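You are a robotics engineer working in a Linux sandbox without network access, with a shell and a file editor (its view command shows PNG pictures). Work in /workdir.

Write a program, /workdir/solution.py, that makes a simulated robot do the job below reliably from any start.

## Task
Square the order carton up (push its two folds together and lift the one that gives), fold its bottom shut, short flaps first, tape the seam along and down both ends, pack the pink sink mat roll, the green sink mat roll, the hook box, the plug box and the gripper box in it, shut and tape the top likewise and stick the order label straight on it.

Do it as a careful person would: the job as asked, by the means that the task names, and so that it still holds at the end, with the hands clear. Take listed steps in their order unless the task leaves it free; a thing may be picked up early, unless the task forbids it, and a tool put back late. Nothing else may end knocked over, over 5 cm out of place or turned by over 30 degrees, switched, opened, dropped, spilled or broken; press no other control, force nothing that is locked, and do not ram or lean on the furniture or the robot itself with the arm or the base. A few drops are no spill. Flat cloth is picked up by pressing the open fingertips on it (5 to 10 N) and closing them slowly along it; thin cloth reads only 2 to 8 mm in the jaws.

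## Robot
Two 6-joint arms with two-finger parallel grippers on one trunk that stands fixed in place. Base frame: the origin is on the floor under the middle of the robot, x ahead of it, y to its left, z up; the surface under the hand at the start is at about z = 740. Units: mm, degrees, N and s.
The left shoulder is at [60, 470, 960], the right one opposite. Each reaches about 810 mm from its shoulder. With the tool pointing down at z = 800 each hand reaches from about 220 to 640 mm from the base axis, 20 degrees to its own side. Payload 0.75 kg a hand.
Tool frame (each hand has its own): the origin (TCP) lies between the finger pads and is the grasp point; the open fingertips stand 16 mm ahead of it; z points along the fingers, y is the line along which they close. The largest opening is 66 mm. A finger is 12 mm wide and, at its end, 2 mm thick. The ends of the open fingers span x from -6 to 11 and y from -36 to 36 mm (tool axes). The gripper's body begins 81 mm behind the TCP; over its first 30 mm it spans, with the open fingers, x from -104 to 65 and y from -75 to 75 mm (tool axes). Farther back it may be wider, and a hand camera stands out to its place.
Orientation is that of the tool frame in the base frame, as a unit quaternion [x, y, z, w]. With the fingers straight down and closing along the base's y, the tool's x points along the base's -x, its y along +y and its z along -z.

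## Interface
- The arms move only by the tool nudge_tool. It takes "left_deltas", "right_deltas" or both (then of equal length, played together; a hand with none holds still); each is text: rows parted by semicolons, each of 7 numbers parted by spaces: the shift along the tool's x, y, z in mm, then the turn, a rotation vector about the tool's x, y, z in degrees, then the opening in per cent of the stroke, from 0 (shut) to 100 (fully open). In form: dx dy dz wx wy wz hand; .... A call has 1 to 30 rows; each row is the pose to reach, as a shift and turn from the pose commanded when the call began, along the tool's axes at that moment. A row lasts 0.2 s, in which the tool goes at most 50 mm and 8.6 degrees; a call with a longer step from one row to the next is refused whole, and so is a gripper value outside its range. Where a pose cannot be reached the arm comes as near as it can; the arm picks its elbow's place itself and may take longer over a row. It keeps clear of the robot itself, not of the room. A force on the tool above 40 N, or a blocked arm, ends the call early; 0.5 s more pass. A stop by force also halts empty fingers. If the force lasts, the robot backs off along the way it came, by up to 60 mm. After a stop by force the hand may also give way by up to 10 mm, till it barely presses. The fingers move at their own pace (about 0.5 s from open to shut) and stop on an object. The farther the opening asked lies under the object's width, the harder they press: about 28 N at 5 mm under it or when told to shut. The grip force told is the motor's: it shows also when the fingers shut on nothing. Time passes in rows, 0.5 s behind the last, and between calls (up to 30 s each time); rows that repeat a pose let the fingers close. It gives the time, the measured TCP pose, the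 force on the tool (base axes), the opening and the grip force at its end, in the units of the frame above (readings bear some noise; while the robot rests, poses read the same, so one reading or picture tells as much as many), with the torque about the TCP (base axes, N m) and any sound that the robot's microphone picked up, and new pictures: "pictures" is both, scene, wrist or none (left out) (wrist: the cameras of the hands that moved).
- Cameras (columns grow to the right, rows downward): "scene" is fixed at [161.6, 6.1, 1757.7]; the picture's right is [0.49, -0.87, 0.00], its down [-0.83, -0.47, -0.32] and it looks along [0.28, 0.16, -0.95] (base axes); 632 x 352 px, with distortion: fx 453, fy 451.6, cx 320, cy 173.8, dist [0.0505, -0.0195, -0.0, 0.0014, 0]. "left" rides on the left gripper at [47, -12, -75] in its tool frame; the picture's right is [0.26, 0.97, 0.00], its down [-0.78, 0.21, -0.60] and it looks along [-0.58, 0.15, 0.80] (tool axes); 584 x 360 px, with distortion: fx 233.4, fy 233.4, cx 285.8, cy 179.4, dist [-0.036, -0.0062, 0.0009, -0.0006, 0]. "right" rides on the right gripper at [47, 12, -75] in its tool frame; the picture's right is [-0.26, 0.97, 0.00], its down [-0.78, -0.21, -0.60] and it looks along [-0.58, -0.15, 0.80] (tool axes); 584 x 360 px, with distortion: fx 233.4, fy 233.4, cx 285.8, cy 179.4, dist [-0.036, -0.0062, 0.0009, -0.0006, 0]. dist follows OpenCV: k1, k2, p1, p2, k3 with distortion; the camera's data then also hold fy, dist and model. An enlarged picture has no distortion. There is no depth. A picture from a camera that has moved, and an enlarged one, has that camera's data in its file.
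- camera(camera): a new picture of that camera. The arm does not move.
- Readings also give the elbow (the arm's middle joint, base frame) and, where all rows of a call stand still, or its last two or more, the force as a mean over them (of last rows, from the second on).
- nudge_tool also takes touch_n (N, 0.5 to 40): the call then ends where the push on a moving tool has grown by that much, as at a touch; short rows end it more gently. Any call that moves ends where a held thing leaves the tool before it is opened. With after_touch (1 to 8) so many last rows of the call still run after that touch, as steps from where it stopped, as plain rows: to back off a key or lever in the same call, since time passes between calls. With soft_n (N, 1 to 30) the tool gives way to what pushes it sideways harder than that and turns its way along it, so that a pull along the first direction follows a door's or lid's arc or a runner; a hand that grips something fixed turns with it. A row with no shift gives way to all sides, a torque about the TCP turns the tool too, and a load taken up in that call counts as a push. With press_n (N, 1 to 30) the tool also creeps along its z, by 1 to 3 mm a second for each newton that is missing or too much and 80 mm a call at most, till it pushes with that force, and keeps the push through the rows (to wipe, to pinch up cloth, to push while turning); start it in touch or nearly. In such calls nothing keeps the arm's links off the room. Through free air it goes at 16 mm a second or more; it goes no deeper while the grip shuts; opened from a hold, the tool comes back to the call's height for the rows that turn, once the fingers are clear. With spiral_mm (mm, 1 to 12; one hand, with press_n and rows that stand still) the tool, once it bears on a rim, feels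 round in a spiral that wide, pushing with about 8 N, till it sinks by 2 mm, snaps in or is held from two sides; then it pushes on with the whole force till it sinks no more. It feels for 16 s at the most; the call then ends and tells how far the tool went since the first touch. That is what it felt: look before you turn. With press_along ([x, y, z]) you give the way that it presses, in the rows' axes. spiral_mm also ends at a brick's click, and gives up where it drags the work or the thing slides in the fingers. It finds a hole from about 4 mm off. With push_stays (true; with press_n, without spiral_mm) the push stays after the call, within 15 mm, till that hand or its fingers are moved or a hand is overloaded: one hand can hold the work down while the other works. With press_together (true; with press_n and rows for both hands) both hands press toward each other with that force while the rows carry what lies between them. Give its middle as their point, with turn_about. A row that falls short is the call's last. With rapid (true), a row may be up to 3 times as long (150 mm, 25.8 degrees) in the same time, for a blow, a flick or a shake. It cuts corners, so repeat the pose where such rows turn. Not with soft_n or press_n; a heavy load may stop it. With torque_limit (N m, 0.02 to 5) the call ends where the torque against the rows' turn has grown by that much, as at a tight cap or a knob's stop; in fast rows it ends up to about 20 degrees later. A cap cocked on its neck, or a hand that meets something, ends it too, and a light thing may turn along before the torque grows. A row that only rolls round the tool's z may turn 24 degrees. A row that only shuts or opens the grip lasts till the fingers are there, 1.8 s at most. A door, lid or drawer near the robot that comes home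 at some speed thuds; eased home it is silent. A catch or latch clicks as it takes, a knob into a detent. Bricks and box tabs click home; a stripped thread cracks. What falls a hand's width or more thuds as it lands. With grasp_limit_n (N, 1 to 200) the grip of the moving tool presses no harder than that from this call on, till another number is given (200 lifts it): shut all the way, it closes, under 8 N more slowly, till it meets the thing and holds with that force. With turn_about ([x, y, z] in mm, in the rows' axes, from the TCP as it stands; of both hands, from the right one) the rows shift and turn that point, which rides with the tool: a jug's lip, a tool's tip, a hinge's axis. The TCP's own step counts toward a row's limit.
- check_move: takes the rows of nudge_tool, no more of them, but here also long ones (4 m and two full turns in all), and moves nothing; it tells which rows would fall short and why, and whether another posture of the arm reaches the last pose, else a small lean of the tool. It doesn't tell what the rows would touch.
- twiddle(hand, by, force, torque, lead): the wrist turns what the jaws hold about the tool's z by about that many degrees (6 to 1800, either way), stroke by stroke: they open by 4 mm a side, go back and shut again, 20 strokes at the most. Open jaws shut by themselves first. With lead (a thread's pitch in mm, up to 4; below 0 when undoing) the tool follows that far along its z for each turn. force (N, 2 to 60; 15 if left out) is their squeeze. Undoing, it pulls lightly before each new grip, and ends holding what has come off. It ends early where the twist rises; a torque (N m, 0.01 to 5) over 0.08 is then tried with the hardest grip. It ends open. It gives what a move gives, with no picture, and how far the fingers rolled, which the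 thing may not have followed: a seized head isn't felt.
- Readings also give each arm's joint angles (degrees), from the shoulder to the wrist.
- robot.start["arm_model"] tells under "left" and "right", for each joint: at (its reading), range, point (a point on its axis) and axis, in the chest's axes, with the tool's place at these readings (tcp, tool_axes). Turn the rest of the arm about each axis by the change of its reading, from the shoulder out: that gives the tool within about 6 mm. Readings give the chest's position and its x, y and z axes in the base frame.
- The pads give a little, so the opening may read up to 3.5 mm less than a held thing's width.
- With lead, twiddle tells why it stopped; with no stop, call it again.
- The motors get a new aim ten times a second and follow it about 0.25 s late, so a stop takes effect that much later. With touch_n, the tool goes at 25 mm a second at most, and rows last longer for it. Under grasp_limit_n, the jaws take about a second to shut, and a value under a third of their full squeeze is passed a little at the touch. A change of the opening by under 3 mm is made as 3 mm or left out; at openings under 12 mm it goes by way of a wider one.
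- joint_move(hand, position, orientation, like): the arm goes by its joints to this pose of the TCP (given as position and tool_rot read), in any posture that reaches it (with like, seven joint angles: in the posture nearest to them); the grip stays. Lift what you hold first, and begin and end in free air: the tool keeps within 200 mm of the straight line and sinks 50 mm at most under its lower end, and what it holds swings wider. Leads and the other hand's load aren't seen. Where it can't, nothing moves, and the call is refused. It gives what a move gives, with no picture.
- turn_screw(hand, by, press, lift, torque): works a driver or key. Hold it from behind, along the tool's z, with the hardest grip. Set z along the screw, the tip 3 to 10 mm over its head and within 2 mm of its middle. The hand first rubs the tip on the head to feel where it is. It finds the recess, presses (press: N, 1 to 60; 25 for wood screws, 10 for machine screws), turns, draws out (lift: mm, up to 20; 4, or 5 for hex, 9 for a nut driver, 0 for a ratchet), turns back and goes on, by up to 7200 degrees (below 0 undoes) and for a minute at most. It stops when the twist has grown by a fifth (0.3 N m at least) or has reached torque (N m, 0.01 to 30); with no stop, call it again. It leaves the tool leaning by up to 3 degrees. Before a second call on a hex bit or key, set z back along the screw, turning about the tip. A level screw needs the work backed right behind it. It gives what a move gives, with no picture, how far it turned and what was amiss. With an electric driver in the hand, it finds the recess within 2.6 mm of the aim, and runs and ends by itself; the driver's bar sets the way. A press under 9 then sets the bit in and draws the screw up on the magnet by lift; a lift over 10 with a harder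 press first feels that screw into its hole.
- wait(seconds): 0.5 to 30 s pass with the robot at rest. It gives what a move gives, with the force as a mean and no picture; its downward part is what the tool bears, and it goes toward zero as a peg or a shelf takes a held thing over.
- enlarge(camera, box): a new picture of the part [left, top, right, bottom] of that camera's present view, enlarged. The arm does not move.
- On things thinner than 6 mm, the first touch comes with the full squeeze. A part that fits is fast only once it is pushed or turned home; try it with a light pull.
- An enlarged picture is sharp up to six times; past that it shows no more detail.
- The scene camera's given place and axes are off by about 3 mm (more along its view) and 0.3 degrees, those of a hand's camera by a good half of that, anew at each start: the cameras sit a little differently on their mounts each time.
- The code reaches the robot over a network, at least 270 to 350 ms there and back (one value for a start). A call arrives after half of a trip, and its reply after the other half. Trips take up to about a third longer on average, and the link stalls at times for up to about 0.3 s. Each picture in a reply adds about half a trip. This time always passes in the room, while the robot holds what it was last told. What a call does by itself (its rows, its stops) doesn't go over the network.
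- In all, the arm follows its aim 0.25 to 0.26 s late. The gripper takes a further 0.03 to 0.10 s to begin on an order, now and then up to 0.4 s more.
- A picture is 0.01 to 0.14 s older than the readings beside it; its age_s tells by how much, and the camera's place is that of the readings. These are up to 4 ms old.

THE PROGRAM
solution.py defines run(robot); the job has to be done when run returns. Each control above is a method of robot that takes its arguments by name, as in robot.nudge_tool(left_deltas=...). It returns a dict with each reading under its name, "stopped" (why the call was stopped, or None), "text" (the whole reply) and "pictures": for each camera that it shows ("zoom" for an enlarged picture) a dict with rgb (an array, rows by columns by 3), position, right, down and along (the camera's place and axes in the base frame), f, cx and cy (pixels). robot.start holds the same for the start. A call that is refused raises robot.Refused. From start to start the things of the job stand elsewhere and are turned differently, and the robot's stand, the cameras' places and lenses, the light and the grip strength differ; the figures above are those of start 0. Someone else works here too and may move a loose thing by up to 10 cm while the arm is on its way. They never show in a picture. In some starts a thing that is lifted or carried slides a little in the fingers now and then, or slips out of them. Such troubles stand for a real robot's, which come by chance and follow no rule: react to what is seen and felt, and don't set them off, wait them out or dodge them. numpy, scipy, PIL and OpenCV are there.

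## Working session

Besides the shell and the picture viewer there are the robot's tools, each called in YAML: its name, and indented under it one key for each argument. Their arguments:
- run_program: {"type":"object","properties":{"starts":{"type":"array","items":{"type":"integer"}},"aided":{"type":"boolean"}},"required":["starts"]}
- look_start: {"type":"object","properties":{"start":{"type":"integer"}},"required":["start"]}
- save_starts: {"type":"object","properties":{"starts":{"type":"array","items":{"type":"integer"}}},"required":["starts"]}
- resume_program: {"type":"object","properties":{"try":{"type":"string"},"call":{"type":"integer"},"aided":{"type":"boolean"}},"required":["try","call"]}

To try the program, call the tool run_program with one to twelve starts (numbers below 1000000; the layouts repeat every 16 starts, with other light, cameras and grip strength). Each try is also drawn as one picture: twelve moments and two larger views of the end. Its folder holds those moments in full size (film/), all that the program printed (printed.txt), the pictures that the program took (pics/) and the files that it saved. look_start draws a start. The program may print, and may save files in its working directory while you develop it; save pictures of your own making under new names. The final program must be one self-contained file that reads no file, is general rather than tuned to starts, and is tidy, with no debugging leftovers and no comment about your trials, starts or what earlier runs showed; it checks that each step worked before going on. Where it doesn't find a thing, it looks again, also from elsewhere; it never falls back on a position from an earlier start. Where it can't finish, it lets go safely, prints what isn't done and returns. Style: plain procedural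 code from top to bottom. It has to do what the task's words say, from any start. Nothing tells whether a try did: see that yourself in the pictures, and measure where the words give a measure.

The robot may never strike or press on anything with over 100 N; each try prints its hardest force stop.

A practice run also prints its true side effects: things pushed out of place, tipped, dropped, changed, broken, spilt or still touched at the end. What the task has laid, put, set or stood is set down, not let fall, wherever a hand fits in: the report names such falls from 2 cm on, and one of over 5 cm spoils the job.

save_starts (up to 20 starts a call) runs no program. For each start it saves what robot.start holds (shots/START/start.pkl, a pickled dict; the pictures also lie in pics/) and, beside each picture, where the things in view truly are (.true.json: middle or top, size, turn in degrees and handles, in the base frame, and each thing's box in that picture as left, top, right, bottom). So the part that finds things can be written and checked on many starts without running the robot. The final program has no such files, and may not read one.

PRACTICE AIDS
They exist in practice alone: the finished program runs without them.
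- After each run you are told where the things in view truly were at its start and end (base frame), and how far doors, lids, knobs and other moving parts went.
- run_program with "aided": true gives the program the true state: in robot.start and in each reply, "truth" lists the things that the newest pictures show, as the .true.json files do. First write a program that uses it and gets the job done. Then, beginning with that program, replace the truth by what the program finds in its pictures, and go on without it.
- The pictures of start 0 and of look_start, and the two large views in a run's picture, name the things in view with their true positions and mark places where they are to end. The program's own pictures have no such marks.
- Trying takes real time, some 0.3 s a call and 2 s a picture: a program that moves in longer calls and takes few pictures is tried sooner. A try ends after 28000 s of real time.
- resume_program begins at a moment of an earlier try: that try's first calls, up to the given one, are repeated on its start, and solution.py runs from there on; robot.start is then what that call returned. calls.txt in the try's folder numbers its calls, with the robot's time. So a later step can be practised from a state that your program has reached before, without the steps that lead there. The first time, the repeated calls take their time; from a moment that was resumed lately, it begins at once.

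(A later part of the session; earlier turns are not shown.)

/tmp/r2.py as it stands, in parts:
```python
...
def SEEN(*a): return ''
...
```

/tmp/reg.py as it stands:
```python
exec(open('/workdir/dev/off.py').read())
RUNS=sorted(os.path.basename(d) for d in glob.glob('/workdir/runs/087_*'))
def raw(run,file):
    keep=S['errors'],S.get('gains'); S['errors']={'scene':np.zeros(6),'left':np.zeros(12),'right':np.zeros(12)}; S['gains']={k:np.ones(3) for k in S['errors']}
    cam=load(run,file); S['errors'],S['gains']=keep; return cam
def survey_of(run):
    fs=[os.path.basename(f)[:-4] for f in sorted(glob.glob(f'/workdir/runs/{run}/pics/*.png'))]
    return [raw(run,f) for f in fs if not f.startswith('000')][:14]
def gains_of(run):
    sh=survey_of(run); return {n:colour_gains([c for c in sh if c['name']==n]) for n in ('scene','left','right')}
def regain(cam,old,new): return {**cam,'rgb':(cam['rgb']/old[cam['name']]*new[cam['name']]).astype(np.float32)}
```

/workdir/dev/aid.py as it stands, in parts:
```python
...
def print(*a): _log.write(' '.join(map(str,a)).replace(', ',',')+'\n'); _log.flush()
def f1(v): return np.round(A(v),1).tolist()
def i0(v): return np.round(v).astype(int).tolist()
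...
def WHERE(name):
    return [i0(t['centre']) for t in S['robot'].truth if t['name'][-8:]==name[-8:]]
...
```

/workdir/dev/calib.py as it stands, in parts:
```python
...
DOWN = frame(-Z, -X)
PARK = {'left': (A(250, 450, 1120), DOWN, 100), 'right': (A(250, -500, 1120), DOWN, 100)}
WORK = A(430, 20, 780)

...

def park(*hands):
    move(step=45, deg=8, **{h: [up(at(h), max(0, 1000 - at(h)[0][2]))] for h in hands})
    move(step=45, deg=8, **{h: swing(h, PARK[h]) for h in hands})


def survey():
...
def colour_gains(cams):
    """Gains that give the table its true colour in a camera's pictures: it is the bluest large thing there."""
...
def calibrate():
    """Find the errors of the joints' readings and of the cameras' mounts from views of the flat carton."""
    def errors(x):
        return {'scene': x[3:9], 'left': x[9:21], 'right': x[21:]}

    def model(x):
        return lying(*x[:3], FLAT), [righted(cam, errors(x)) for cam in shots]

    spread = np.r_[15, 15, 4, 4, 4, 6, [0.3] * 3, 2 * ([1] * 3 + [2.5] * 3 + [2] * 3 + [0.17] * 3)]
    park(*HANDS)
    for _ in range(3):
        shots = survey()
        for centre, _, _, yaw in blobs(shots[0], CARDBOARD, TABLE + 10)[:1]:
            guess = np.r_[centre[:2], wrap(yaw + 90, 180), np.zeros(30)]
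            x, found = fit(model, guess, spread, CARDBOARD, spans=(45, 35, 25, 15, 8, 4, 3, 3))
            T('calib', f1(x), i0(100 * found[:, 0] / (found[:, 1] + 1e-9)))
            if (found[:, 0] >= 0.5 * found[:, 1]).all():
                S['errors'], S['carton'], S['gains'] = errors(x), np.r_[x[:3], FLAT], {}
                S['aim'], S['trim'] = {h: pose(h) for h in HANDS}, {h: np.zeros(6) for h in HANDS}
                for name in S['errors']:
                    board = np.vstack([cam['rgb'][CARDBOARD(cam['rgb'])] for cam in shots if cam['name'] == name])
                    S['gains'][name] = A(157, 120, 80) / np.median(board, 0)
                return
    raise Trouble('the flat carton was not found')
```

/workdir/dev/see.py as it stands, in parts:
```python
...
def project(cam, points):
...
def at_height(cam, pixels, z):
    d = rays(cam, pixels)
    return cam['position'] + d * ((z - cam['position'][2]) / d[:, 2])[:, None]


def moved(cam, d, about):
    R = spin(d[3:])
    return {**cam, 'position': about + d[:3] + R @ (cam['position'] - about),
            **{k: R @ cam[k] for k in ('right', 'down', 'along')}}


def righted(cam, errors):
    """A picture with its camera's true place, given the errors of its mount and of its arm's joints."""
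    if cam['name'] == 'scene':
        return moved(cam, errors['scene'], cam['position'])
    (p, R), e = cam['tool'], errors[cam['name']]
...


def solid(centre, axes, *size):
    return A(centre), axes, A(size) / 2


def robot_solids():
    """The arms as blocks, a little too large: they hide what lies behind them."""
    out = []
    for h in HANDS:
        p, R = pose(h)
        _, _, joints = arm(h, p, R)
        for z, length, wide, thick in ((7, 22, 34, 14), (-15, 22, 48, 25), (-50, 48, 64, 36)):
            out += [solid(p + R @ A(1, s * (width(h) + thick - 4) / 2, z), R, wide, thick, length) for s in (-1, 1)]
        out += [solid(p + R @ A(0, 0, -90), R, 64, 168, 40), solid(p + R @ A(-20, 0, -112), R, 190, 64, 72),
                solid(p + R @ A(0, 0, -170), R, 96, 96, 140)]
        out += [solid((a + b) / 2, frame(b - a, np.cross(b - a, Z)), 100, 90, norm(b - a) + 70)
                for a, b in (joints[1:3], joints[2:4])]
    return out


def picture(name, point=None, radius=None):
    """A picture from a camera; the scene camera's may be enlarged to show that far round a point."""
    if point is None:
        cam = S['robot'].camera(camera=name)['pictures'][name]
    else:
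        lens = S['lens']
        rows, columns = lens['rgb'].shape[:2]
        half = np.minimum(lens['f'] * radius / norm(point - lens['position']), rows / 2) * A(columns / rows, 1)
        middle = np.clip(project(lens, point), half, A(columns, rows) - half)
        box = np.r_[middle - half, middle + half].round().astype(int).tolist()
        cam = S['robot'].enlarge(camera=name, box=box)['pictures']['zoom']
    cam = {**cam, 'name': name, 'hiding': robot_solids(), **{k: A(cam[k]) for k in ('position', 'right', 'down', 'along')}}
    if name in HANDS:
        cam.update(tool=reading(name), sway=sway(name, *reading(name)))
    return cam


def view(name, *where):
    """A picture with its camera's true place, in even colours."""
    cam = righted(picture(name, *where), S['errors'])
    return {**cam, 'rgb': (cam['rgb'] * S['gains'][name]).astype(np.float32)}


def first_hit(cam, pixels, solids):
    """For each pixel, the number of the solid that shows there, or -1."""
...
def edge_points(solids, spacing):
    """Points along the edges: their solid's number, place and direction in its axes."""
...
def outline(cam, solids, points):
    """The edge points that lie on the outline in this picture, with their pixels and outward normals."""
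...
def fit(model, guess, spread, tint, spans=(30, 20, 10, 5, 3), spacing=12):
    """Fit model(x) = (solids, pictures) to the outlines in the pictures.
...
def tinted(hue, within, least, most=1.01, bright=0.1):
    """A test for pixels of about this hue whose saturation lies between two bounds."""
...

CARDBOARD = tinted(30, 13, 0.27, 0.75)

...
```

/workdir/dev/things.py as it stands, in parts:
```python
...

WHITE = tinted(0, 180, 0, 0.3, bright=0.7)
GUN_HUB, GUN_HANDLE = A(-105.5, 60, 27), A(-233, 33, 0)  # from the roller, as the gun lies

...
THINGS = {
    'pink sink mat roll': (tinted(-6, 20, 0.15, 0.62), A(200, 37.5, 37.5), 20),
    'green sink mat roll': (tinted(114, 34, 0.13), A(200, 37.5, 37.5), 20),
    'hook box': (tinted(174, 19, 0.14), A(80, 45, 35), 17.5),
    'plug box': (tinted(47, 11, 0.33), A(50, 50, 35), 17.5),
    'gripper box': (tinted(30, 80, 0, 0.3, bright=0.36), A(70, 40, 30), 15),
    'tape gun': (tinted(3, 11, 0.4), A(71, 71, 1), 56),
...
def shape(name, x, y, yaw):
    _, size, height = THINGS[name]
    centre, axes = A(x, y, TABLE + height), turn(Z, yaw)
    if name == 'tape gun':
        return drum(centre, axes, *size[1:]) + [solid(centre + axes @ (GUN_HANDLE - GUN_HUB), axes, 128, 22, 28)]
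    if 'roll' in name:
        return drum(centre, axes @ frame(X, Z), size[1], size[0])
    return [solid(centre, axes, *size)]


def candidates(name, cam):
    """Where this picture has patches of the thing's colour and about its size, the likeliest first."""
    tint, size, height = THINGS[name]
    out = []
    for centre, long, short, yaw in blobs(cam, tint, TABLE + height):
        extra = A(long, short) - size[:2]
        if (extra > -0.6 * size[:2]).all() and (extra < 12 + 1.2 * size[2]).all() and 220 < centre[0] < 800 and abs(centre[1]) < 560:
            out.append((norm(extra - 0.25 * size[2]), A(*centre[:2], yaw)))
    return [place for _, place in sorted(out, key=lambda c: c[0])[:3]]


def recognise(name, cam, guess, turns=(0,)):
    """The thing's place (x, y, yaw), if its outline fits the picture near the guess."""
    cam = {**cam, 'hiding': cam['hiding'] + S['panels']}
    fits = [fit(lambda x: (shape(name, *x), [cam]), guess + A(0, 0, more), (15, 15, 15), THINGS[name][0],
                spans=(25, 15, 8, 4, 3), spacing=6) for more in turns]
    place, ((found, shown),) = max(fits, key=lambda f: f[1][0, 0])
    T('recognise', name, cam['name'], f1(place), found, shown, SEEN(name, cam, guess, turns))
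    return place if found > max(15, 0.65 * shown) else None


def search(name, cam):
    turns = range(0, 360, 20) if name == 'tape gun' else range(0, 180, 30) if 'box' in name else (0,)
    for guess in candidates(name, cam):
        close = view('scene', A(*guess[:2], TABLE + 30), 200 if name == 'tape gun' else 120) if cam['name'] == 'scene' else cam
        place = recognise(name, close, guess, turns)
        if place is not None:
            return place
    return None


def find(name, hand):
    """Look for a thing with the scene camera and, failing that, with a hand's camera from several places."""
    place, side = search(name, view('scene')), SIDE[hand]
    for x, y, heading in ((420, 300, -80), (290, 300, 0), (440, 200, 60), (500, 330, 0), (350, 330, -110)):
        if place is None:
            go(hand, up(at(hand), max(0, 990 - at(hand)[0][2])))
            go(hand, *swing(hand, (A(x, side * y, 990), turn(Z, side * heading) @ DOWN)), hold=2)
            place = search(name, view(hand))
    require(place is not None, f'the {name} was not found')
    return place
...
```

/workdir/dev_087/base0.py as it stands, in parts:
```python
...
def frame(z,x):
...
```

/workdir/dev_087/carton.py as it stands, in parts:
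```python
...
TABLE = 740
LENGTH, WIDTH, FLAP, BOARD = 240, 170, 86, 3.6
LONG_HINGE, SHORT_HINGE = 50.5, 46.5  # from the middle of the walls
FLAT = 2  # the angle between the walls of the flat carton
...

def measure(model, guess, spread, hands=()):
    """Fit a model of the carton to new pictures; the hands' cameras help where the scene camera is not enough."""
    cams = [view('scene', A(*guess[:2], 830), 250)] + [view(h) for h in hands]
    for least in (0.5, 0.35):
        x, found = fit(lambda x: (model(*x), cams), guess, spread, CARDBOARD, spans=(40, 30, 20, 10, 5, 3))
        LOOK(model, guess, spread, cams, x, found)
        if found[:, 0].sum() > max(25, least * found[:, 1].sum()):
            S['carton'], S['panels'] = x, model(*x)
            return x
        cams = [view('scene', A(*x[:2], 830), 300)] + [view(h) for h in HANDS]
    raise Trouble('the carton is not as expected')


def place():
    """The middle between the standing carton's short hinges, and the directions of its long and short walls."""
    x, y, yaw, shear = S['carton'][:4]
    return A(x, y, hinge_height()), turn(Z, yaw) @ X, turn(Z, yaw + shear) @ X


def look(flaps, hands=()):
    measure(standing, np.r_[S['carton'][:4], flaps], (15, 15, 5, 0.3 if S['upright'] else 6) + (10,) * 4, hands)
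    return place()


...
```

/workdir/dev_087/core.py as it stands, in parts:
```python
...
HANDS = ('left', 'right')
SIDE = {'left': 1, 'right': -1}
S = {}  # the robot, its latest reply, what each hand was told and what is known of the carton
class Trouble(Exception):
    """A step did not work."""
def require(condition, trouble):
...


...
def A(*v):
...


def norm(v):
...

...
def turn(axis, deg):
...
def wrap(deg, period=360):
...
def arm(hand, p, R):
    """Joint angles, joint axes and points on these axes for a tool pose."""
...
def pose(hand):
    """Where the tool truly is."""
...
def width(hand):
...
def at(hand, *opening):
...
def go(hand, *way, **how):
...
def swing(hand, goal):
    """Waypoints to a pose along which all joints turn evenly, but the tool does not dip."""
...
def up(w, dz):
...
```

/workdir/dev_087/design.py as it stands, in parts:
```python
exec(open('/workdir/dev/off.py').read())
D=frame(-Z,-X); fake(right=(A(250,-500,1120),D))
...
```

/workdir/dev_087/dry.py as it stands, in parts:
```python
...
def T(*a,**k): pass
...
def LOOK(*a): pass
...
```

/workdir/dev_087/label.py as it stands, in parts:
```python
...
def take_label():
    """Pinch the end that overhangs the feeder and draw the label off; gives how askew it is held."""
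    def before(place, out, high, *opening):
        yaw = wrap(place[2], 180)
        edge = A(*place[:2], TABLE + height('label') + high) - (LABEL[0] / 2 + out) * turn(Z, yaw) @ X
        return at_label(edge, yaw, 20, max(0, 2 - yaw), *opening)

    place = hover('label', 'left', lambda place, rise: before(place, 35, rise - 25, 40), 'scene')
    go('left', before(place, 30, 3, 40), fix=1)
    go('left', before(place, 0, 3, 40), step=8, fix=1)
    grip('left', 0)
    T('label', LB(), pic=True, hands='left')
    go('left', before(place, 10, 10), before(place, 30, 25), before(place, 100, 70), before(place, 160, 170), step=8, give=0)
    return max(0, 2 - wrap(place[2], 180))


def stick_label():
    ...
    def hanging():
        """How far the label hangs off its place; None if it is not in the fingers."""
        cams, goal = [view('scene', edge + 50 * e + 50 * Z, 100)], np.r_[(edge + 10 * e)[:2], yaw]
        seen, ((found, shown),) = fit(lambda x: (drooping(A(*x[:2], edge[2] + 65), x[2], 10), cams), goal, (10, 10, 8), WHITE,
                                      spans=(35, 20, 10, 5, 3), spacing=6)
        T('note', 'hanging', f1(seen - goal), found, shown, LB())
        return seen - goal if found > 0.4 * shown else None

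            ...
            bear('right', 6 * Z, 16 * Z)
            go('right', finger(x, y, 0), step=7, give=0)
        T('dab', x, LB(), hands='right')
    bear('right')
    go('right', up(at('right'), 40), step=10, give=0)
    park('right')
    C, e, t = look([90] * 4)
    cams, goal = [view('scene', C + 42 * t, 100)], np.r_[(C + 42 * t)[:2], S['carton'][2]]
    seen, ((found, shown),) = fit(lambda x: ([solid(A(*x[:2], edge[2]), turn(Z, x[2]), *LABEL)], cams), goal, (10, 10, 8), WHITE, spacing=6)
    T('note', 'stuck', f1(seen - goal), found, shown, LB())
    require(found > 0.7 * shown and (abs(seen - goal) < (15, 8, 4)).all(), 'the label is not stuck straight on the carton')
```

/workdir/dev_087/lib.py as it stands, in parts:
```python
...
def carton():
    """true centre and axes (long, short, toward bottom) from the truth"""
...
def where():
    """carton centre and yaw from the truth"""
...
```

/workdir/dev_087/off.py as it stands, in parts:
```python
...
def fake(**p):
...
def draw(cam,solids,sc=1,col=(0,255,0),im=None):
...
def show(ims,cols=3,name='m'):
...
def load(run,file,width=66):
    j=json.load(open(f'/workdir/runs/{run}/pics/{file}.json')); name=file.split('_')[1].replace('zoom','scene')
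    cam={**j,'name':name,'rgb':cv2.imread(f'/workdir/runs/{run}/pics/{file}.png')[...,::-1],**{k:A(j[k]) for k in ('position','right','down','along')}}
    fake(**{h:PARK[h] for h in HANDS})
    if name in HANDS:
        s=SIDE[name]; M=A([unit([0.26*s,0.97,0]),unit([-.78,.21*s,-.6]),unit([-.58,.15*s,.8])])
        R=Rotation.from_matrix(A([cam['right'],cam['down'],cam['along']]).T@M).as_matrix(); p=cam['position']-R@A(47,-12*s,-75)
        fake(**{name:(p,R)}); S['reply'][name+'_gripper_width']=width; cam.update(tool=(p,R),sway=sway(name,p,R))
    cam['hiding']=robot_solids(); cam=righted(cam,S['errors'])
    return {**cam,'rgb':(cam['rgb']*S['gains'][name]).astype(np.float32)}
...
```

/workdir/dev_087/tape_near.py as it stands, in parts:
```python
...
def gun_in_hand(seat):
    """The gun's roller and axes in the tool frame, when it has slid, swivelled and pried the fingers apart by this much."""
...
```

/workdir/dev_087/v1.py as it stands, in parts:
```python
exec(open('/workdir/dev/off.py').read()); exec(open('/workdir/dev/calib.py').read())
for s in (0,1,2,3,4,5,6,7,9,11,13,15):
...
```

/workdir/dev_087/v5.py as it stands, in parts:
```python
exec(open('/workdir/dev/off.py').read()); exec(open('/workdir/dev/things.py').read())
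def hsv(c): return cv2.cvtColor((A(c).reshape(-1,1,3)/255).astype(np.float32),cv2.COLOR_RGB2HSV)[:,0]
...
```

View /workdir/pics/m.png

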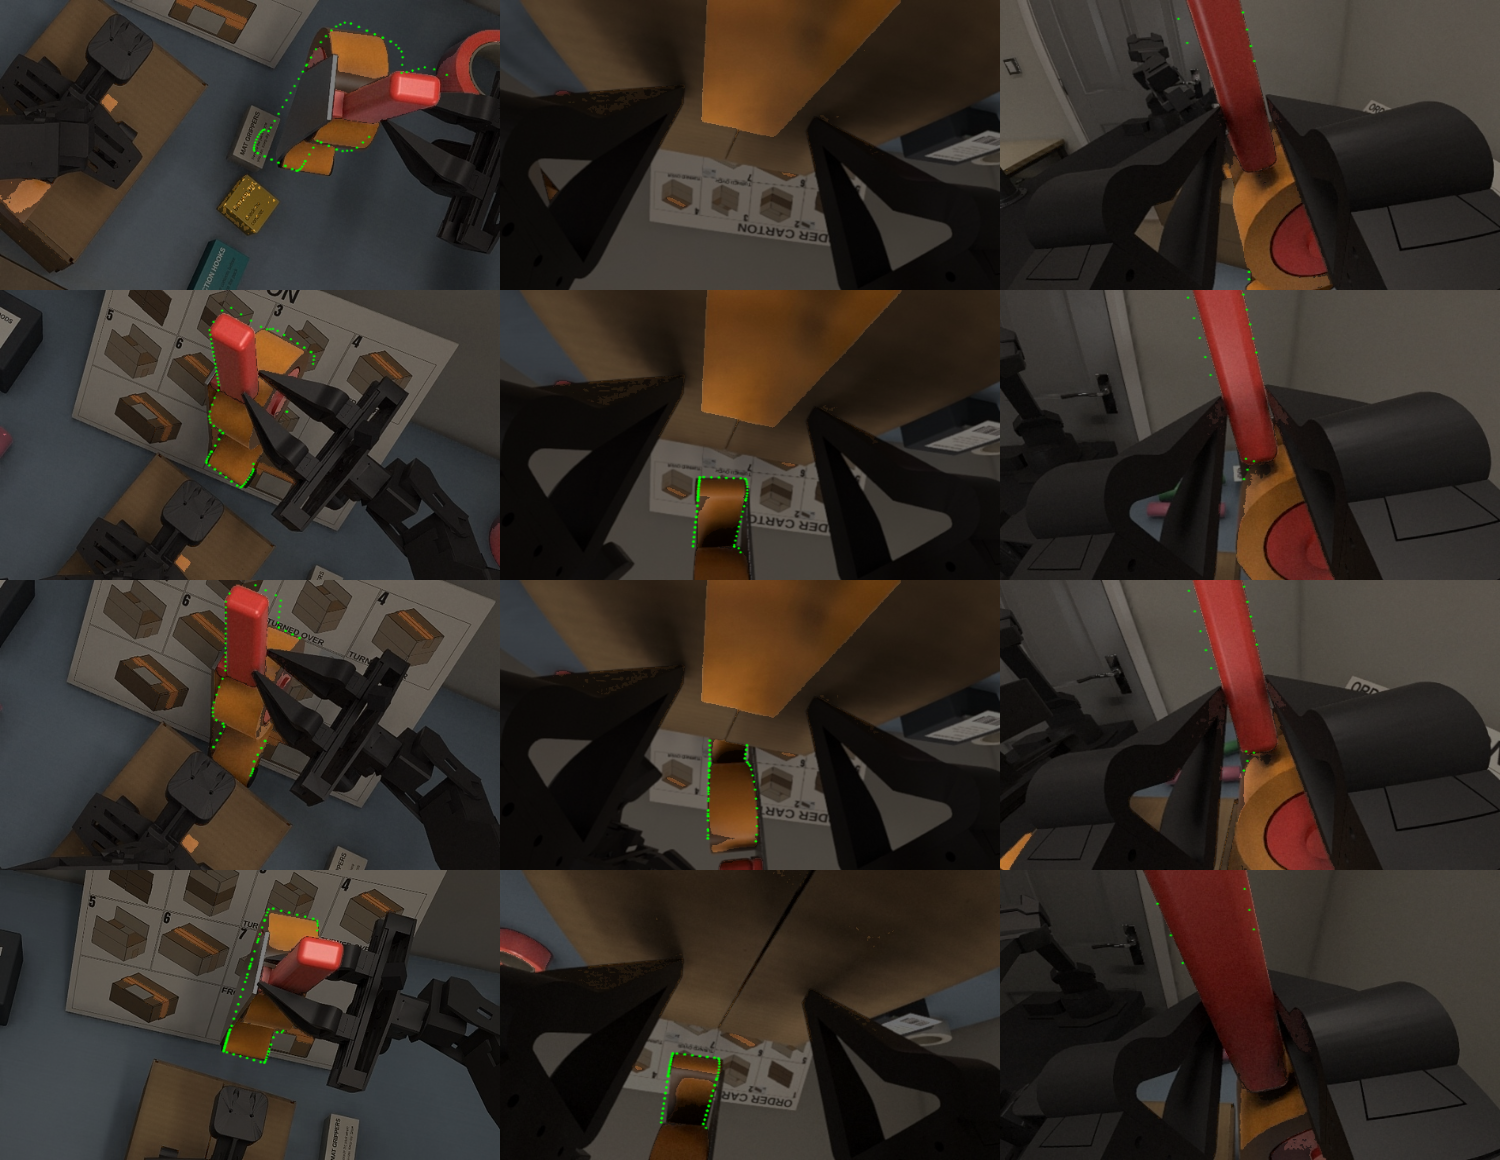

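```bash
cd /workdir; cat > /tmp/g4.py <<'E'
exec(open('/tmp/g2.py').read())
RED=tinted(3,12,0.35,bright=0.06)
def handle(seat,p,R,size=(126,22,38)):
    o,h=gun_in_hand(seat); c,ax=p+R@o,R@h
    return [solid(c+ax@GUN_HANDLE,ax,*size)]
ims=[]
sel=[d for d in D if d['k'] in (0,8)][::2]+[d for d in D if d['run']=='26'][-2:]
for d in sel:
    cam=cams_of(d)[2]; p,R=d['p'],d['R']; cam['hiding']=cam['hiding'][9+0:][:0]+[s for s in cam['hiding'][11:17]]
    res=[fit(lambda x:(handle(x,p,R),[cam]),A(0,0,z,0,0),(15,2,15,10,6),RED,spans=(40,25,15,8,4),spacing=1.5) for z in (0,30)]
    x,f=max(res,key=lambda r:r[1][0,0]/(r[1][0,1]+10))
    print(d['run'],d['k'],x.round(1),f.tolist(),err(d,x).round())
    m=RED(cam['rgb']); u=u8(cam); u['rgb'][~m]//=2; im=draw(u,handle(x,p,R)); 
    for q in outline({**cam,'hiding':[]},cam['hiding'],edge_points(cam['hiding'],2))[1]: cv2.circle(im,tuple(int(v) for v in q),1,(0,120,255),-1)
    ims.append(im[:300,100:480])
show(ims,4)
E
python3 /tmp/g4.py
```

```text
18 0 [-1.8  0.6 10.   4.5  0.7] [[38.0, 38.0]] [-2.  3. 11.  3.  4. 11.]
19 0 [-2.6  1.6  5.3  6.8  1.1] [[27.0, 27.0]] [-6.  0.  8. -2. -0.  8.]
20 0 [-0.8  0.9  1.6  7.7  0.7] [[34.0, 34.0]] [-3. -2. 11.  2. -3.  9.]
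22 0 [ 1.1  0.3 10.   5.8  1.2] [[40.0, 40.0]] [-2. -5. 11.  3. -3. 11.]
23 0 [-5.8  2.   8.8 10.9  1.9] [[27.0, 27.0]] [-12.   3.  13.  -7.   1.  16.]
24 0 [-5.3  2.3 11.   8.9  1.6] [[28.0, 28.0]] [-7. -1. -0. -3. -1. -1.]
25 0 [-5.6  2.2  7.8  6.3  1.5] [[24.0, 24.0]] [-9. -5. 12. -4. -6. 13.]
26 0 [-14.1   0.7   7.7   4.7   0.6] [[30.0, 30.0]] [-14.   0.   1.  -9.   1.   1.]
27 0 [-3.1  1.5  3.7  9.4  1.5] [[28.0, 28.0]] [-3. -1.  7.  1. -2.  6.]
29 0 [-1.7  1.   7.2  4.8  0.9] [[29.0, 29.0]] [-3.  2.  7.  1.  2.  6.]
26 11 [-21.9  -1.2  42.6  -9.9   0.5] [[59.0, 59.0]] [-14.   3.   0.  -9.   4.  -0.]
26 12 [-21.   -1.4  43.4  -9.5   0.3] [[64.0, 65.0]] [-14.   3.  -0.  -9.   3.   0.]
```

View /workdir/pics/m.png

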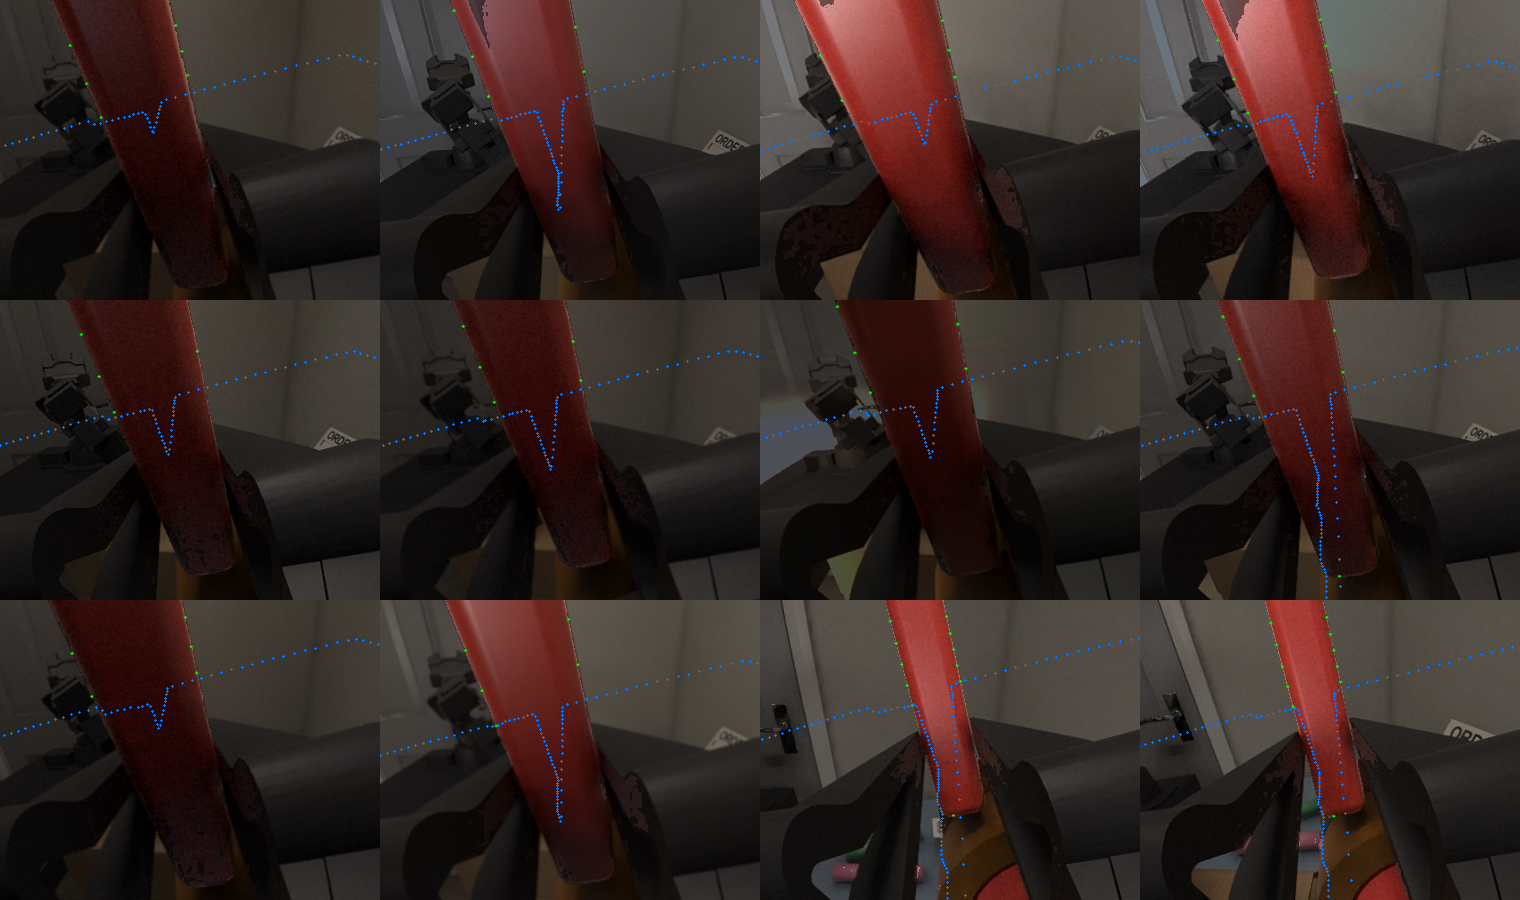

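```bash
cd /workdir; cat > /tmp/g4.py <<'E'
exec(open('/tmp/g2.py').read())
RED=tinted(3,13,0.3,bright=0.06)
def handle(seat,p,R):
    o,h=gun_in_hand(seat); c,ax=p+R@o,R@h
    return [solid(c+ax@A(-230,33,0),ax,120,*s) for s in((22,34),(16,40))]
ims=[]; t0=time.time(); out=[]
for d in D:
    cam=cams_of(d)[2]; p,R=d['p'],d['R']; cam['hiding']=[]
    res=[fit(lambda x:(handle(x,p,R),[cam]),A(0,0,z,0,0),(15,2,15,10,6),RED,spans=(40,25,15,8,4),spacing=2) for z in (0,30)]
    x,f=max(res,key=lambda r:r[1][0,0]/(r[1][0,1]+10)); out.append((d['run'],x,f,err(d,x),d['seat']))
    if f[0,0]<0.62*f[0,1] and len(ims)<12:
        m=RED(cam['rgb']); u=u8(cam); u['rgb'][~m]//=2; ims.append(draw(u,handle(x,p,R))[:330,100:480])
print(time.time()-t0)
for run in sorted({o[0] for o in out}):
    v=[o for o in out if o[0]==run]; x=A([o[1] for o in v]); e=A([o[3] for o in v]); r=A([o[2][0,0]/o[2][0,1] for o in v])
    print(run,len(v),'ratio',r.min().round(2),np.median(r).round(2),'x min',x.min(0).round(),'max',x.max(0).round(),'err mean',e.mean(0).round(),'sd',e.std(0).round(1))
for o in [o for o in out if o[0]=='25'][:14]: print(o[1].round(1),o[3].round(),o[4].round(1))
if ims: show(ims,4)
E
python3 /tmp/g4.py
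```

```text
12.42214059829712
18 20 ratio 0.83 0.88 x min [-25.  -0.   5.   1.  -2.] max [0. 1. 9. 9. 1.] err mean [-15.   2.   9. -10.   3.   8.] sd [4.8 0.4 1.3 5.1 0.5 1.3]
19 16 ratio 0.85 0.9 x min [-15.   1.   1.   6.  -1.] max [-8.  3.  3. 10.  1.] err mean [-11.   1.   5.  -6.   2.   4.] sd [0.8 0.6 0.4 0.9 0.7 1. ]
20 43 ratio 0.78 0.91 x min [-20.   0.  -3.   3.  -1.] max [ 9.  3.  6. 10.  1.] err mean [-7. -3.  9. -2. -3.  7.] sd [6.  0.8 0.7 6.1 0.8 1.3]
22 20 ratio 0.79 0.92 x min [-19.  -2.   5.   3.  -1.] max [-10.   0.   8.  12.   1.] err mean [-12.  -2.   6.  -7.  -1.   5.] sd [1.7 1.2 0.8 1.8 1.1 0.9]
23 49 ratio 0.83 0.9 x min [-22.  -0.  -0.   5.  -1.] max [16.  4.  8. 15.  2.] err mean [-10.   1.  12.  -5.   2.  10.] sd [8.9 1.1 0.9 8.9 1.  1.4]
24 25 ratio 0.8 0.88 x min [-26.  -2.   6.   8.  -1.] max [14.  3. 12. 17.  2.] err mean [-13.   0.  -1.  -8.   0.  -2.] sd [8.4 1.1 1.4 8.4 1.1 1.9]
25 20 ratio 0.84 0.9 x min [-18.   0.   3.   5.  -1.] max [-7.  3.  6. 14.  1.] err mean [-10.  -6.   9.  -5.  -6.   8.] sd [1.3 0.5 1.  1.4 0.6 1.9]
26 13 ratio 0.9 0.95 x min [-20.  -1.   5. -11.  -1.] max [-11.   2.  46.   5.   1.] err mean [-12.   2.  -1.  -7.   2.  -1.] sd [0.8 0.8 0.3 1.  1.  1.4]
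27 10 ratio 0.84 0.88 x min [-17.   2.   1.   8.  -1.] max [-11.   2.   2.  10.   1.] err mean [-11.  -0.   5.  -6.   1.   3.] sd [0.6 0.5 0.6 0.7 1.  0.7]
29 40 ratio 0.81 0.88 x min [-19.   1.   4.   5.  -1.] max [-8.  2.  6. 11.  1.] err mean [-10.   2.   5.  -5.   3.   4.] sd [1.2 0.3 0.5 1.3 0.6 1.1]
[-7.9  2.4  5.4  6.1  1.3] [-12.  -5.  10.  -7.  -6.  10.] [0. 0. 0. 0. 0.]
[-7.4  2.   4.   4.7  0.9] [-9. -6.  8. -4. -5.  7.] [-3.8 -0.5  1.6  1.7 -0.6]
[-8.2  2.9  4.7  5.6  0.9] [-11.  -5.  10.  -7.  -5.   9.] [-3.8  2.   3.5  1.7  1. ]
[-12.6   0.9   4.9   6.9  -0.1] [-11.  -6.   9.  -7.  -6.   9.] [-5.1  3.5  0.3  2.9 -0.1]
[-9.9  1.   4.7  6.4 -0.4] [-11.  -6.   9.  -6.  -5.   9.] [-7.6  3.7 -0.2  5.3 -0.4]
[-15.7   0.7   5.1   8.2  -0.1] [-12.  -6.  10.  -7.  -6.  10.] [-6.6  4.1 -1.   5.7 -0.5]
[-15.4   0.7   4.8   8.4   0. ] [-13.  -6.   9.  -8.  -6.  10.] [-8.9  3.8 -0.9  6.7 -0.1]
[-16.7   1.4   3.4   7.6  -0.6] [-10.  -6.   9.  -5.  -5.   7.] [-9.6  4.  -1.7  6.9 -0.1]
[-15.9   1.1   3.3   7.2  -0.7] [-9. -7.  9. -5. -5.  6.] [-11.8   4.1  -1.9   7.3  -0.2]
[-14.    1.6   2.5   5.9  -0.1] [-8. -6.  9. -3. -5.  8.] [-13.1   3.3  -1.6   7.3   0.2]
[-7.   2.1  5.5  7.4  0.8] [-10.  -5.  10.  -5.  -6.   9.] [0. 0. 0. 0. 0.]
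[-7.6  1.7  5.   7.   0.7] [-9. -6.  7. -4. -5.  5.] [-4.9  2.2  1.2  4.9  0.6]
[-8.   1.9  4.9  7.2  0.9] [-10.  -6.   7.  -6.  -5.   6.] [-3.8  1.8  1.7  5.7  0.5]
[-11.    1.7   5.5   8.9  -0.4] [-11.  -6.   8.  -5.  -5.   6.] [-4.8  2.3 -0.   6.3  0.4]
```

```bash
cd /workdir
cat > /tmp/g5.py <<'E'
exec(open('/tmp/g2.py').read())
def handle(seat,p,R):
    o,h=gun_in_hand(seat); c,ax=p+R@o,R@h
    return [solid(c+ax@A(-227,33,0),ax,126,*s) for s in((22,34),(16,40))]
cams=[{**cams_of(d)[2],'hiding':[]} for d in D]
for nm,RED in dict(a=tinted(3,13,0.3,bright=0.06),b=tinted(-5,22,0.2,bright=0.04),c=tinted(-10,27,0.12,bright=0.04),d=tinted(-8,24,0.25,bright=0.03)).items():
    out=[]
    for d,cam in zip(D,cams):
        p,R=d['p'],d['R']
        res=[fit(lambda x:(handle(x,p,R),[cam]),A(-4,1,z,6,0),(12,2,15,10,6),RED,spans=(40,25,15,8,4),spacing=2) for z in (5,35)]
        x,f=max(res,key=lambda r:r[1][0,0]/(r[1][0,1]+10)); out.append((d['run'],x,f,err(d,x)))
    sd=[];mean=[]
    for run in sorted({o[0] for o in out}):
        e=A([o[3] for o in out if o[0]==run]); sd.append(e.std(0)[3:]); mean.append(np.median(e,0)[3])
    print(nm,'sd x',A(sd)[:,0].round(1),'yz',A(sd)[:,1:].mean(0).round(1),'mean x',A(mean).round(),'min ratio',min(o[2][0,0]/o[2][0,1] for o in out).round(2))
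E
python3 /tmp/g5.py; grep -h "packed" runs/087_start2[039]/log.txt | tr '\n' ';' | sed 's/note packed//g'
```

```text
a sd x [1.1 0.9 1.7 1.7 1.8 1.4 1.4 1.  0.7 1.3] yz [0.8 1.2] mean x [-5. -1.  2. -2. -2. -4.  0. -1. -0.  1.] min ratio 0.75
b sd x [1.6 1.  3.  1.8 1.7 1.5 1.2 5.4 0.9 1.2] yz [1.  1.8] mean x [-5. -0.  3. -2. -1. -3.  1. -1.  0.  1.] min ratio 0.64
c sd x [1.7 0.9 2.2 1.6 1.6 1.6 1.3 1.2 0.8 1.3] yz [0.9 1.4] mean x [-5. -0.  3. -2. -1. -3.  1. -0. -0.  1.] min ratio 0.74
d sd x [1.4 1.  2.7 1.6 1.8 1.5 1.4 1.  0.9 1.2] yz [0.9 1.4] mean x [-5. -1.  2. -2. -2. -3.  0. -1. -0.  0.] min ratio 0.72
 pink sink mat roll 0.0; pink sink mat roll 1.0; green sink mat roll 0.0; green sink mat roll 0.84; hook box 0.0; hook box 0.0; hook box 1.06; plug box 0.28; plug box 1.38; gripper box 0.31; gripper box 1.39; pink sink mat roll 0.0; pink sink mat roll 1.02; green sink mat roll 0.0; green sink mat roll 0.89; hook box 0.0; hook box 1.09; plug box 0.33; plug box 1.26; gripper box 0.15; gripper box 1.22; pink sink mat roll 0.0; pink sink mat roll 0.91; green sink mat roll 0.0; green sink mat roll 0.78; hook box 0.0; hook box 1.11; plug box 0.34; plug box 1.51; gripper box 0.08; gripper box 0.83;
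```

```bash
cd /workdir; python3 - <<'E'
def edit(p,*pairs):
    s=open(p).read()
    for a,b in pairs:
        assert s.count(a)==1,(p,a,s.count(a))
        s=s.replace(a,b)
    open(p,'w').write(s)
def block(p,start,end,new):
    s=open(p).read(); i=s.index(start); j=s.index(end,i+1) if end else len(s)
    open(p,'w').write(s[:i]+new+s[j:])

block('dev/see.py','def robot_solids','def picture(','''def arm_solids(hand, p, R, opening):
    """An arm as blocks, a little too large: they hide what lies behind them."""
    joints = arm(hand, p, R)[2]
    out = [solid(p + R @ A(1, side * (opening + thick - 4) / 2, z), R, wide, thick, length)
           for z, length, wide, thick in ((7, 22, 34, 14), (-15, 22, 48, 25), (-50, 48, 64, 36)) for side in (-1, 1)]
    out += [solid(p + R @ A(0, 0, -90), R, 64, 168, 40), solid(p + R @ A(-20, 0, -112), R, 190, 64, 72),
            solid(p + R @ A(0, 0, -170), R, 96, 96, 140)]
    return out + [solid((a + b) / 2, frame(b - a, np.cross(b - a, Z)), 100, 90, norm(b - a) + 70)
                  for a, b in (joints[1:3], joints[2:4])]


def robot_solids():
    return [block for h in HANDS for block in arm_solids(h, *pose(h), width(h))]


''')
block('dev/see.py','CARDBOARD = ',None,'''def pale(rgb):
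    """Pixels that are about white: less blue than the table, and less yellow than cardboard."""
    r, g, b = cv2.split(cv2.GaussianBlur(rgb.astype(np.float32), (0, 0), 0.6))
    return (b < 1.06 * r) & (b > 0.68 * r) & (abs(2 * g - r - b) < 0.16 * g) & (g > 90)


CARDBOARD = tinted(30, 13, 0.27, 0.75)


def blobs(cam, tint, z):
    """Patches of a colour, cut at several levels of brightness, as rectangles at height z: (centre, sides, yaw)."""
    out, chosen = [], tint(cam['rgb'])
    for level in (0, 90, 130, 175):
        mask = (chosen & (cam['rgb'].max(2) > level)).astype(np.uint8)
        mask = cv2.morphologyEx(cv2.medianBlur(mask, 3), cv2.MORPH_OPEN, np.ones((3, 3)))
        for rim in cv2.findContours(mask, cv2.RETR_EXTERNAL, cv2.CHAIN_APPROX_SIMPLE)[0]:
            centre, (a, b), yaw = cv2.minAreaRect(at_height(cam, rim, z)[:, :2].astype(np.float32))
            out.append((A(centre), A(max(a, b), min(a, b)), wrap(yaw + 90 * (a < b), 180)))
    return out
''')
edit('dev/see.py',('''    cam = righted(picture(name, *where), S['errors'])
    return {**cam, 'rgb': (cam['rgb'] * S['gains'][name]).astype(np.float32)}
''','''    return balanced(righted(picture(name, *where), S['errors']))
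'''),('''def view(name, *where):''','''def balanced(cam):
    return {**cam, 'rgb': (cam['rgb'] * S['gains'][cam['name']]).astype(np.float32)}


def view(name, *where):'''))

edit('dev/calib.py',('''PARK = {'left': (A(250, 450, 1120), DOWN, 100), 'right': (A(250, -500, 1120), DOWN, 100)}
''',''),('''def park(*hands):''','''def parking(hand):
    """The pose at rest in which the arm hides the least of the table from the scene camera."""
    def rest(waist):
        M = turn(Z, waist)
        return S['shoulder'][hand] + M @ A(190, -25, 160), M @ DOWN, 100

    def hidden(waist):
        return (first_hit(lens, pixels, arm_solids(hand, *rest(waist)[:2], 66)) >= 0) @ weights - waist / 4000

    lens = {**S['lens'], **{k: A(S['lens'][k]) for k in ('position', 'right', 'down', 'along')}}
    points = np.mgrid[270:660:20, -450:451:20, 760:901:140].reshape(3, -1).T
    weights = np.where(abs(points[:, 1]) < 200, 3, points[:, 2] < 800)
    pixels, weights = project(lens, points), weights / weights.sum()
    return rest(min((0, -30, -60, -90), key=hidden))


def park(*hands):'''),("swing(h, PARK[h])","swing(h, parking(h))"))
block('dev/calib.py',"    park(*HANDS)\n    for _ in range(3):",None,'''    park(*HANDS)
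    for _ in range(3):
        shots = survey()
        S['gains'] = {name: colour_gains([cam for cam in shots if cam['name'] == name]) for name in S['errors']}
        shots = [balanced(cam) for cam in shots]
        patches = [patch for cam in shots for patch in blobs(cam, CARDBOARD, TABLE + 8)]
        for centre, _, yaw in sorted(patches, key=lambda patch: norm(patch[1] - A(LENGTH + WIDTH, 2 * (FLAP + LONG_HINGE))))[:5]:
            guess = np.r_[centre, wrap(yaw + 90, 180), np.zeros(30)]
            x, found = fit(model, guess, spread, CARDBOARD, spans=(45, 35, 25, 15, 8, 4, 3, 3))
            T('calib', f1(x), i0(100 * found[:, 0] / (found[:, 1] + 1e-9)))
            if (found[:, 0] >= 0.5 * found[:, 1] - 5).all():
                S['errors'], S['carton'] = errors(x), np.r_[x[:3], FLAT]
                S['aim'], S['trim'] = {h: pose(h) for h in HANDS}, {h: np.zeros(6) for h in HANDS}
                return
    raise Trouble('the flat carton was not found')
''')

block('dev/carton.py','def measure','def place(','''def measure(model, guess, spread):
    """Fit a model of the carton to the scene camera's picture; failing that, search wider and with the hands' cameras too."""
    def attempt(dx, dy, turned):
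        start = guess + np.r_[dx, dy, turned, np.zeros(len(guess) - 3)]
        x, found = fit(lambda x: (model(*x), cams), start, spread, CARDBOARD, spans=(40, 30, 20, 10, 5, 3))
        LOOK(model, start, spread, cams, x, found)
        return found[:, 0].sum() / (found[:, 1].sum() + 20) - norm(x[:2] - guess[:2]) / 1500, x

    cams = [view('scene', A(*guess[:2], 830), 250)]
    share, x = attempt(0, 0, 0)
    if share < 0.5:
        cams = [view('scene', A(*guess[:2], 830), 320)] + [view(h) for h in HANDS]
        around = [(60 * dx, 70 * dy, 0) for dx in (-1, 0, 1) for dy in (-1, 0, 1)] + [(0, 0, -25), (0, 0, 25)]
        share, x = max([(share, x)] + [attempt(*offset) for offset in around], key=lambda result: result[0])
    require(share > 0.3, 'the carton is not as expected')
    S['carton'], S['panels'] = x, model(*x)
    return x


''')
edit('dev/carton.py',('def look(flaps, hands=()):','def look(flaps):'),("(10,) * 4, hands)","(10,) * 4)"))

edit('dev/things.py',("WHITE = tinted(0, 180, 0, 0.3, bright=0.7)\n",""),("tinted(30, 80, 0, 0.3, bright=0.36)","pale"),("(WHITE,","(pale,"),
 ("A(-233, 33, 0)","A(-227, 33, 0)"),("axes, 128, 22, 28)","axes, 126, 22, 30)"))
block('dev/things.py','def candidates',None,'''def candidates(name, cam):
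    """Where this picture has patches of the thing's colour and about its size, the likeliest first."""
    tint, size, height = THINGS[name]
    out = []
    for centre, sides, yaw in sorted(blobs(cam, tint, TABLE + height), key=lambda blob: norm(blob[1] - size[:2] - size[2] / 4)):
        fitting = (sides > 0.4 * size[:2]).all() and (sides < size[:2] + 12 + 1.8 * size[2]).all()
        if fitting and 220 < centre[0] < 800 and abs(centre[1]) < 560 and all(norm(centre - other[:2]) > 15 for other in out):
            out.append(A(*centre, yaw))
    return out[:4]


def recognise(name, cam, guess, turns=(0,), least=0.55):
    """The thing's place (x, y, yaw), if this share of its outline fits the picture near the guess."""
    cam = {**cam, 'hiding': cam['hiding'] + S['panels']}
    fits = [fit(lambda x: (shape(name, *x), [cam]), guess + A(0, 0, more), (15, 15, 15), THINGS[name][0],
                spans=(25, 15, 8, 4, 3), spacing=6) for more in turns]
    place, ((found, shown),) = max(fits, key=lambda f: f[1][0, 0])
    T('recognise', name, cam['name'], f1(place), found, shown, SEEN(name, cam, guess, turns))
    return place if found > max(15, least * shown) else None


def search(name, cam, least=0.6):
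    turns = range(0, 360, 20) if name == 'tape gun' else (0, -10, 10) if 'roll' in name else range(0, 180, 30)
    for guess in candidates(name, cam):
        close = view('scene', A(*guess[:2], TABLE + 30), 200 if name == 'tape gun' else 120) if cam['name'] == 'scene' else cam
        place = recognise(name, close, guess, turns, least)
        if place is not None:
            return place
    return None


def find(name, hand):
    """Look for a thing with the scene camera and, failing that, with a hand's camera from several places."""
    side = SIDE[hand]
    for least in (0.6, 0.45):
        place = search(name, view('scene', A(450, 330 * side, TABLE), 330), least)
        for x, y, heading in ((420, 300, -80), (290, 300, 0), (440, 200, 60), (500, 330, 0), (350, 330, -110)):
            if place is None:
                go(hand, up(at(hand), max(0, 990 - at(hand)[0][2])))
                go(hand, *swing(hand, (A(x, side * y, 990), turn(Z, side * heading) @ DOWN)), hold=2)
                place = search(name, view(hand), least)
        if place is not None:
            return place
        park(hand)
    raise Trouble(f'the {name} was not found')


def hover(name, hand, over):
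    """Bring the hand down to over(place, rise), looking at the thing on the way; begin anew if it has moved."""
    def sighted():
        for camera in ('scene', hand) if name == 'label' else (hand, 'scene'):
            cam = view(hand) if camera == hand else view('scene', A(*place[:2], TABLE + 50), 120)
            seen = recognise(name, cam, place, least=least)
            if seen is not None:
                return seen
        return None

    place = find(name, hand)
    for least in (0.55, 0.55, 0.45, 0.4):
        for rise in (120, 45):
            go(hand, *swing(hand, over(place, rise)), step=40, fix=1)
            seen = sighted()
            T('note', 'hover', rise, WHERE(name))
            if seen is None or norm(seen - place) > 12:
                break
            place = seen
        else:
            return place
        go(hand, over(place, 120))
        place = seen if seen is not None else search(name, view(hand))
        if place is None:
            park(hand)
            place = find(name, hand)
    raise Trouble(f'the {name} could not be made out from close by')
''')
edit('dev/label.py',(", 40), 'scene')",", 40))"),("(10, 10, 8), WHITE,\n","(10, 10, 8), pale,\n"),("(10, 10, 8), WHITE, spacing","(10, 10, 8), pale, spacing"))
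edit('dev/off.py',("fake(**{h:PARK[h] for h in HANDS})","fake(**{h:(A(250,470*SIDE[h]-25,1120),DOWN) for h in HANDS})"))
E
grep -n "PARK\|WHITE" dev/{core,see,carton,calib,things,open_up,close,tape,pack,label,main,aid,dry,off}.py; sed -n 1,200p dev/dry.py | head -70; cat dry.sh
```

```text
"""dry run: exec this after core+aid+steps; fake robot that follows exactly and reports clearances"""
import itertools,sys,builtins
from scipy.spatial import cKDTree
print=builtins.print
def boxpts(lo,hi,step=10):
    g=[np.linspace(l,h,max(2,int(np.ceil((h-l)/step))+1)) for l,h in zip(lo,hi)]
    P=np.array(list(itertools.product(*g))); on=((P==lo)|(P==hi)).any(1); return P[on]
_pc={}
def parts(h,g):
    if (h,g) in _pc: return _pc[h,g]
    s=SIDE[h]; w=33*g/100; out={}; F=[]
    for z in np.arange(16,-74,-6.):
        t=min(1,(16-z)/66); x0,x1=-6-24*t,11+19*t; th=2+30*t
        for x in np.linspace(x0,x1,5):
            for y in (0,th/2,th): F.append((x,w+y,z))
    F=np.array(F); out['f']=np.vstack([F,F*[1,-1,1]])
    out['rail']=boxpts((-25,-76,-105),(25,76,-73))
    out['d405']=np.vstack([boxpts((-104,-22,-140),(-60,22,-90)),boxpts((-60,-15,-135),(-25,15,-105))])
    out['cam']=boxpts((25,-12*s-12,-100),(68,-12*s+12,-72))
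    out['body']=boxpts((-35,-35,-235),(35,35,-105),14)
    _pc[h,g]=out; return out
_fa=boxpts((-22,-25,-300),(22,25,0),16)
GUNHELD=HELD; CARRIED={}
def cloud(h,p,R,g=0):
    out={k:v@R.T+p for k,v in {**parts(h,g),**CARRIED.get(h,{})}.items()}
    q,ax,pt=arm(h,p,R); out['arm']=_fa@frame(ax[3],Z+.01*X).T+pt[3]
    return out
def boxdist(P,c,M,half):
    d=np.abs((P-c)@M)-half; return (np.linalg.norm(np.maximum(d,0),axis=1)+np.minimum(d.max(1),0)).min()
def panels(C,ang,M=np.eye(3)):
    out={}
    for k,n,dist,half,dz,a in (('near',X,122,81,0,ang[0]),('far',-X,122,81,0,ang[1]),('left',-Y,86.5,121,4,ang[2]),('right',Y,86.5,121,4,ang[3])):
        n=M@n; H=C-n*dist+dz*Z; t=np.cross(Z,n)
        if a is not None:
            d=sin(a)*n+cos(a)*Z
            out[k+'F']=(H+43*d,np.column_stack([d,t,np.cross(d,t)]),A(43,half,2))
        out[k+'W']=(H-50*Z,np.column_stack([Z,t,n]),A(50,half+4,2))
    return out
ROOM={'table':(A(600,0,690),np.eye(3),A(335,600,50)),'plat':(A(0,0,700),np.eye(3),A(185,600,133)),'leaf':(A(734,-20,872),turn(Y,36),A(3,210,165))}
DRY={'C':A(400,0,923),'ang':[0,0,-50,-50],'lim':12}
def gaps(poses,moved=HANDS,fingers=False):
    cl={h:cloud(h,*v) for h,v in poses.items()}; res={}
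    B={**ROOM,**(panels(DRY['C'],DRY['ang']) if DRY['ang'] else {}),**DRY.get('more',{})}
    for h in moved:
        if h not in cl: continue
        for k,P in cl[h].items():
            for b,bx in B.items():
                if k=='f' and not fingers and b not in ROOM: continue
                res[f'{h[0]}.{k}-{b}']=boxdist(P,*bx)
    if len(cl)==2:
        for k,P in cl['left'].items():
            Tr=cKDTree(P)
            for j,Q in cl['right'].items(): res[f'l.{k}-r.{j}']=Tr.query(Q,distance_upper_bound=60)[0].min()-8
    return res
def limits(h,p,R):
    q=arm(h,p,R)[0]; return f"{h[0]}:{reach(h,p,R):.0f}{np.round(q[3:]).astype(int).tolist()}".replace(' ','')
def check(tag,fingers=False,**poses):
    r=gaps(poses,fingers=fingers)
    print(tag,*[limits(h,*v[:2]) for h,v in poses.items()],*[f'{n}={d:.0f}' for n,d in sorted(r.items(),key=lambda x:x[1])[:5] if d<DRY['lim']+10])
def _reply():
    r={'stopped':None,'time_s':0,'text':''}
    for h in HANDS:
        p,R=S['told'][h]; r.update({h+'_position':p,h+'_tool_rot':Rotation.from_matrix(R).as_quat(),h+'_force':np.zeros(3),h+'_gripper_width':.66*S['opening'][h]})
    S['reply']=r
def lead(*a): return np.zeros(6)
def send(rows,options):
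    sh={h:0 for h in rows}; worst={}; top={h:0 for h in rows}; qs={h:[] for h in rows}
    for k in range(len(next(iter(rows.values())))):
        for h in rows:
            S['told'][h],S['opening'][h]=rows[h][k][:2],rows[h][k][2]; top[h]=max(top[h],reach(h,*S['told'][h])); qs[h].append(arm(h,*S['told'][h])[0][3:]); sh[h]=max(sh[h],arm(h,*S['told'][h])[0][1])
#!/bin/bash
# ./dry.sh files... <<< code
cd /tmp; python3 -c "
import sys
for f in open('/workdir/dev/parts').read().split()+['aid']+sys.argv[1:]+['dry']: exec(compile(open('/workdir/dev/'+f+'.py').read().replace(\"print('REACH'\",\"(0\"),f,'exec'))
exec(sys.stdin.read())" "$@"
```

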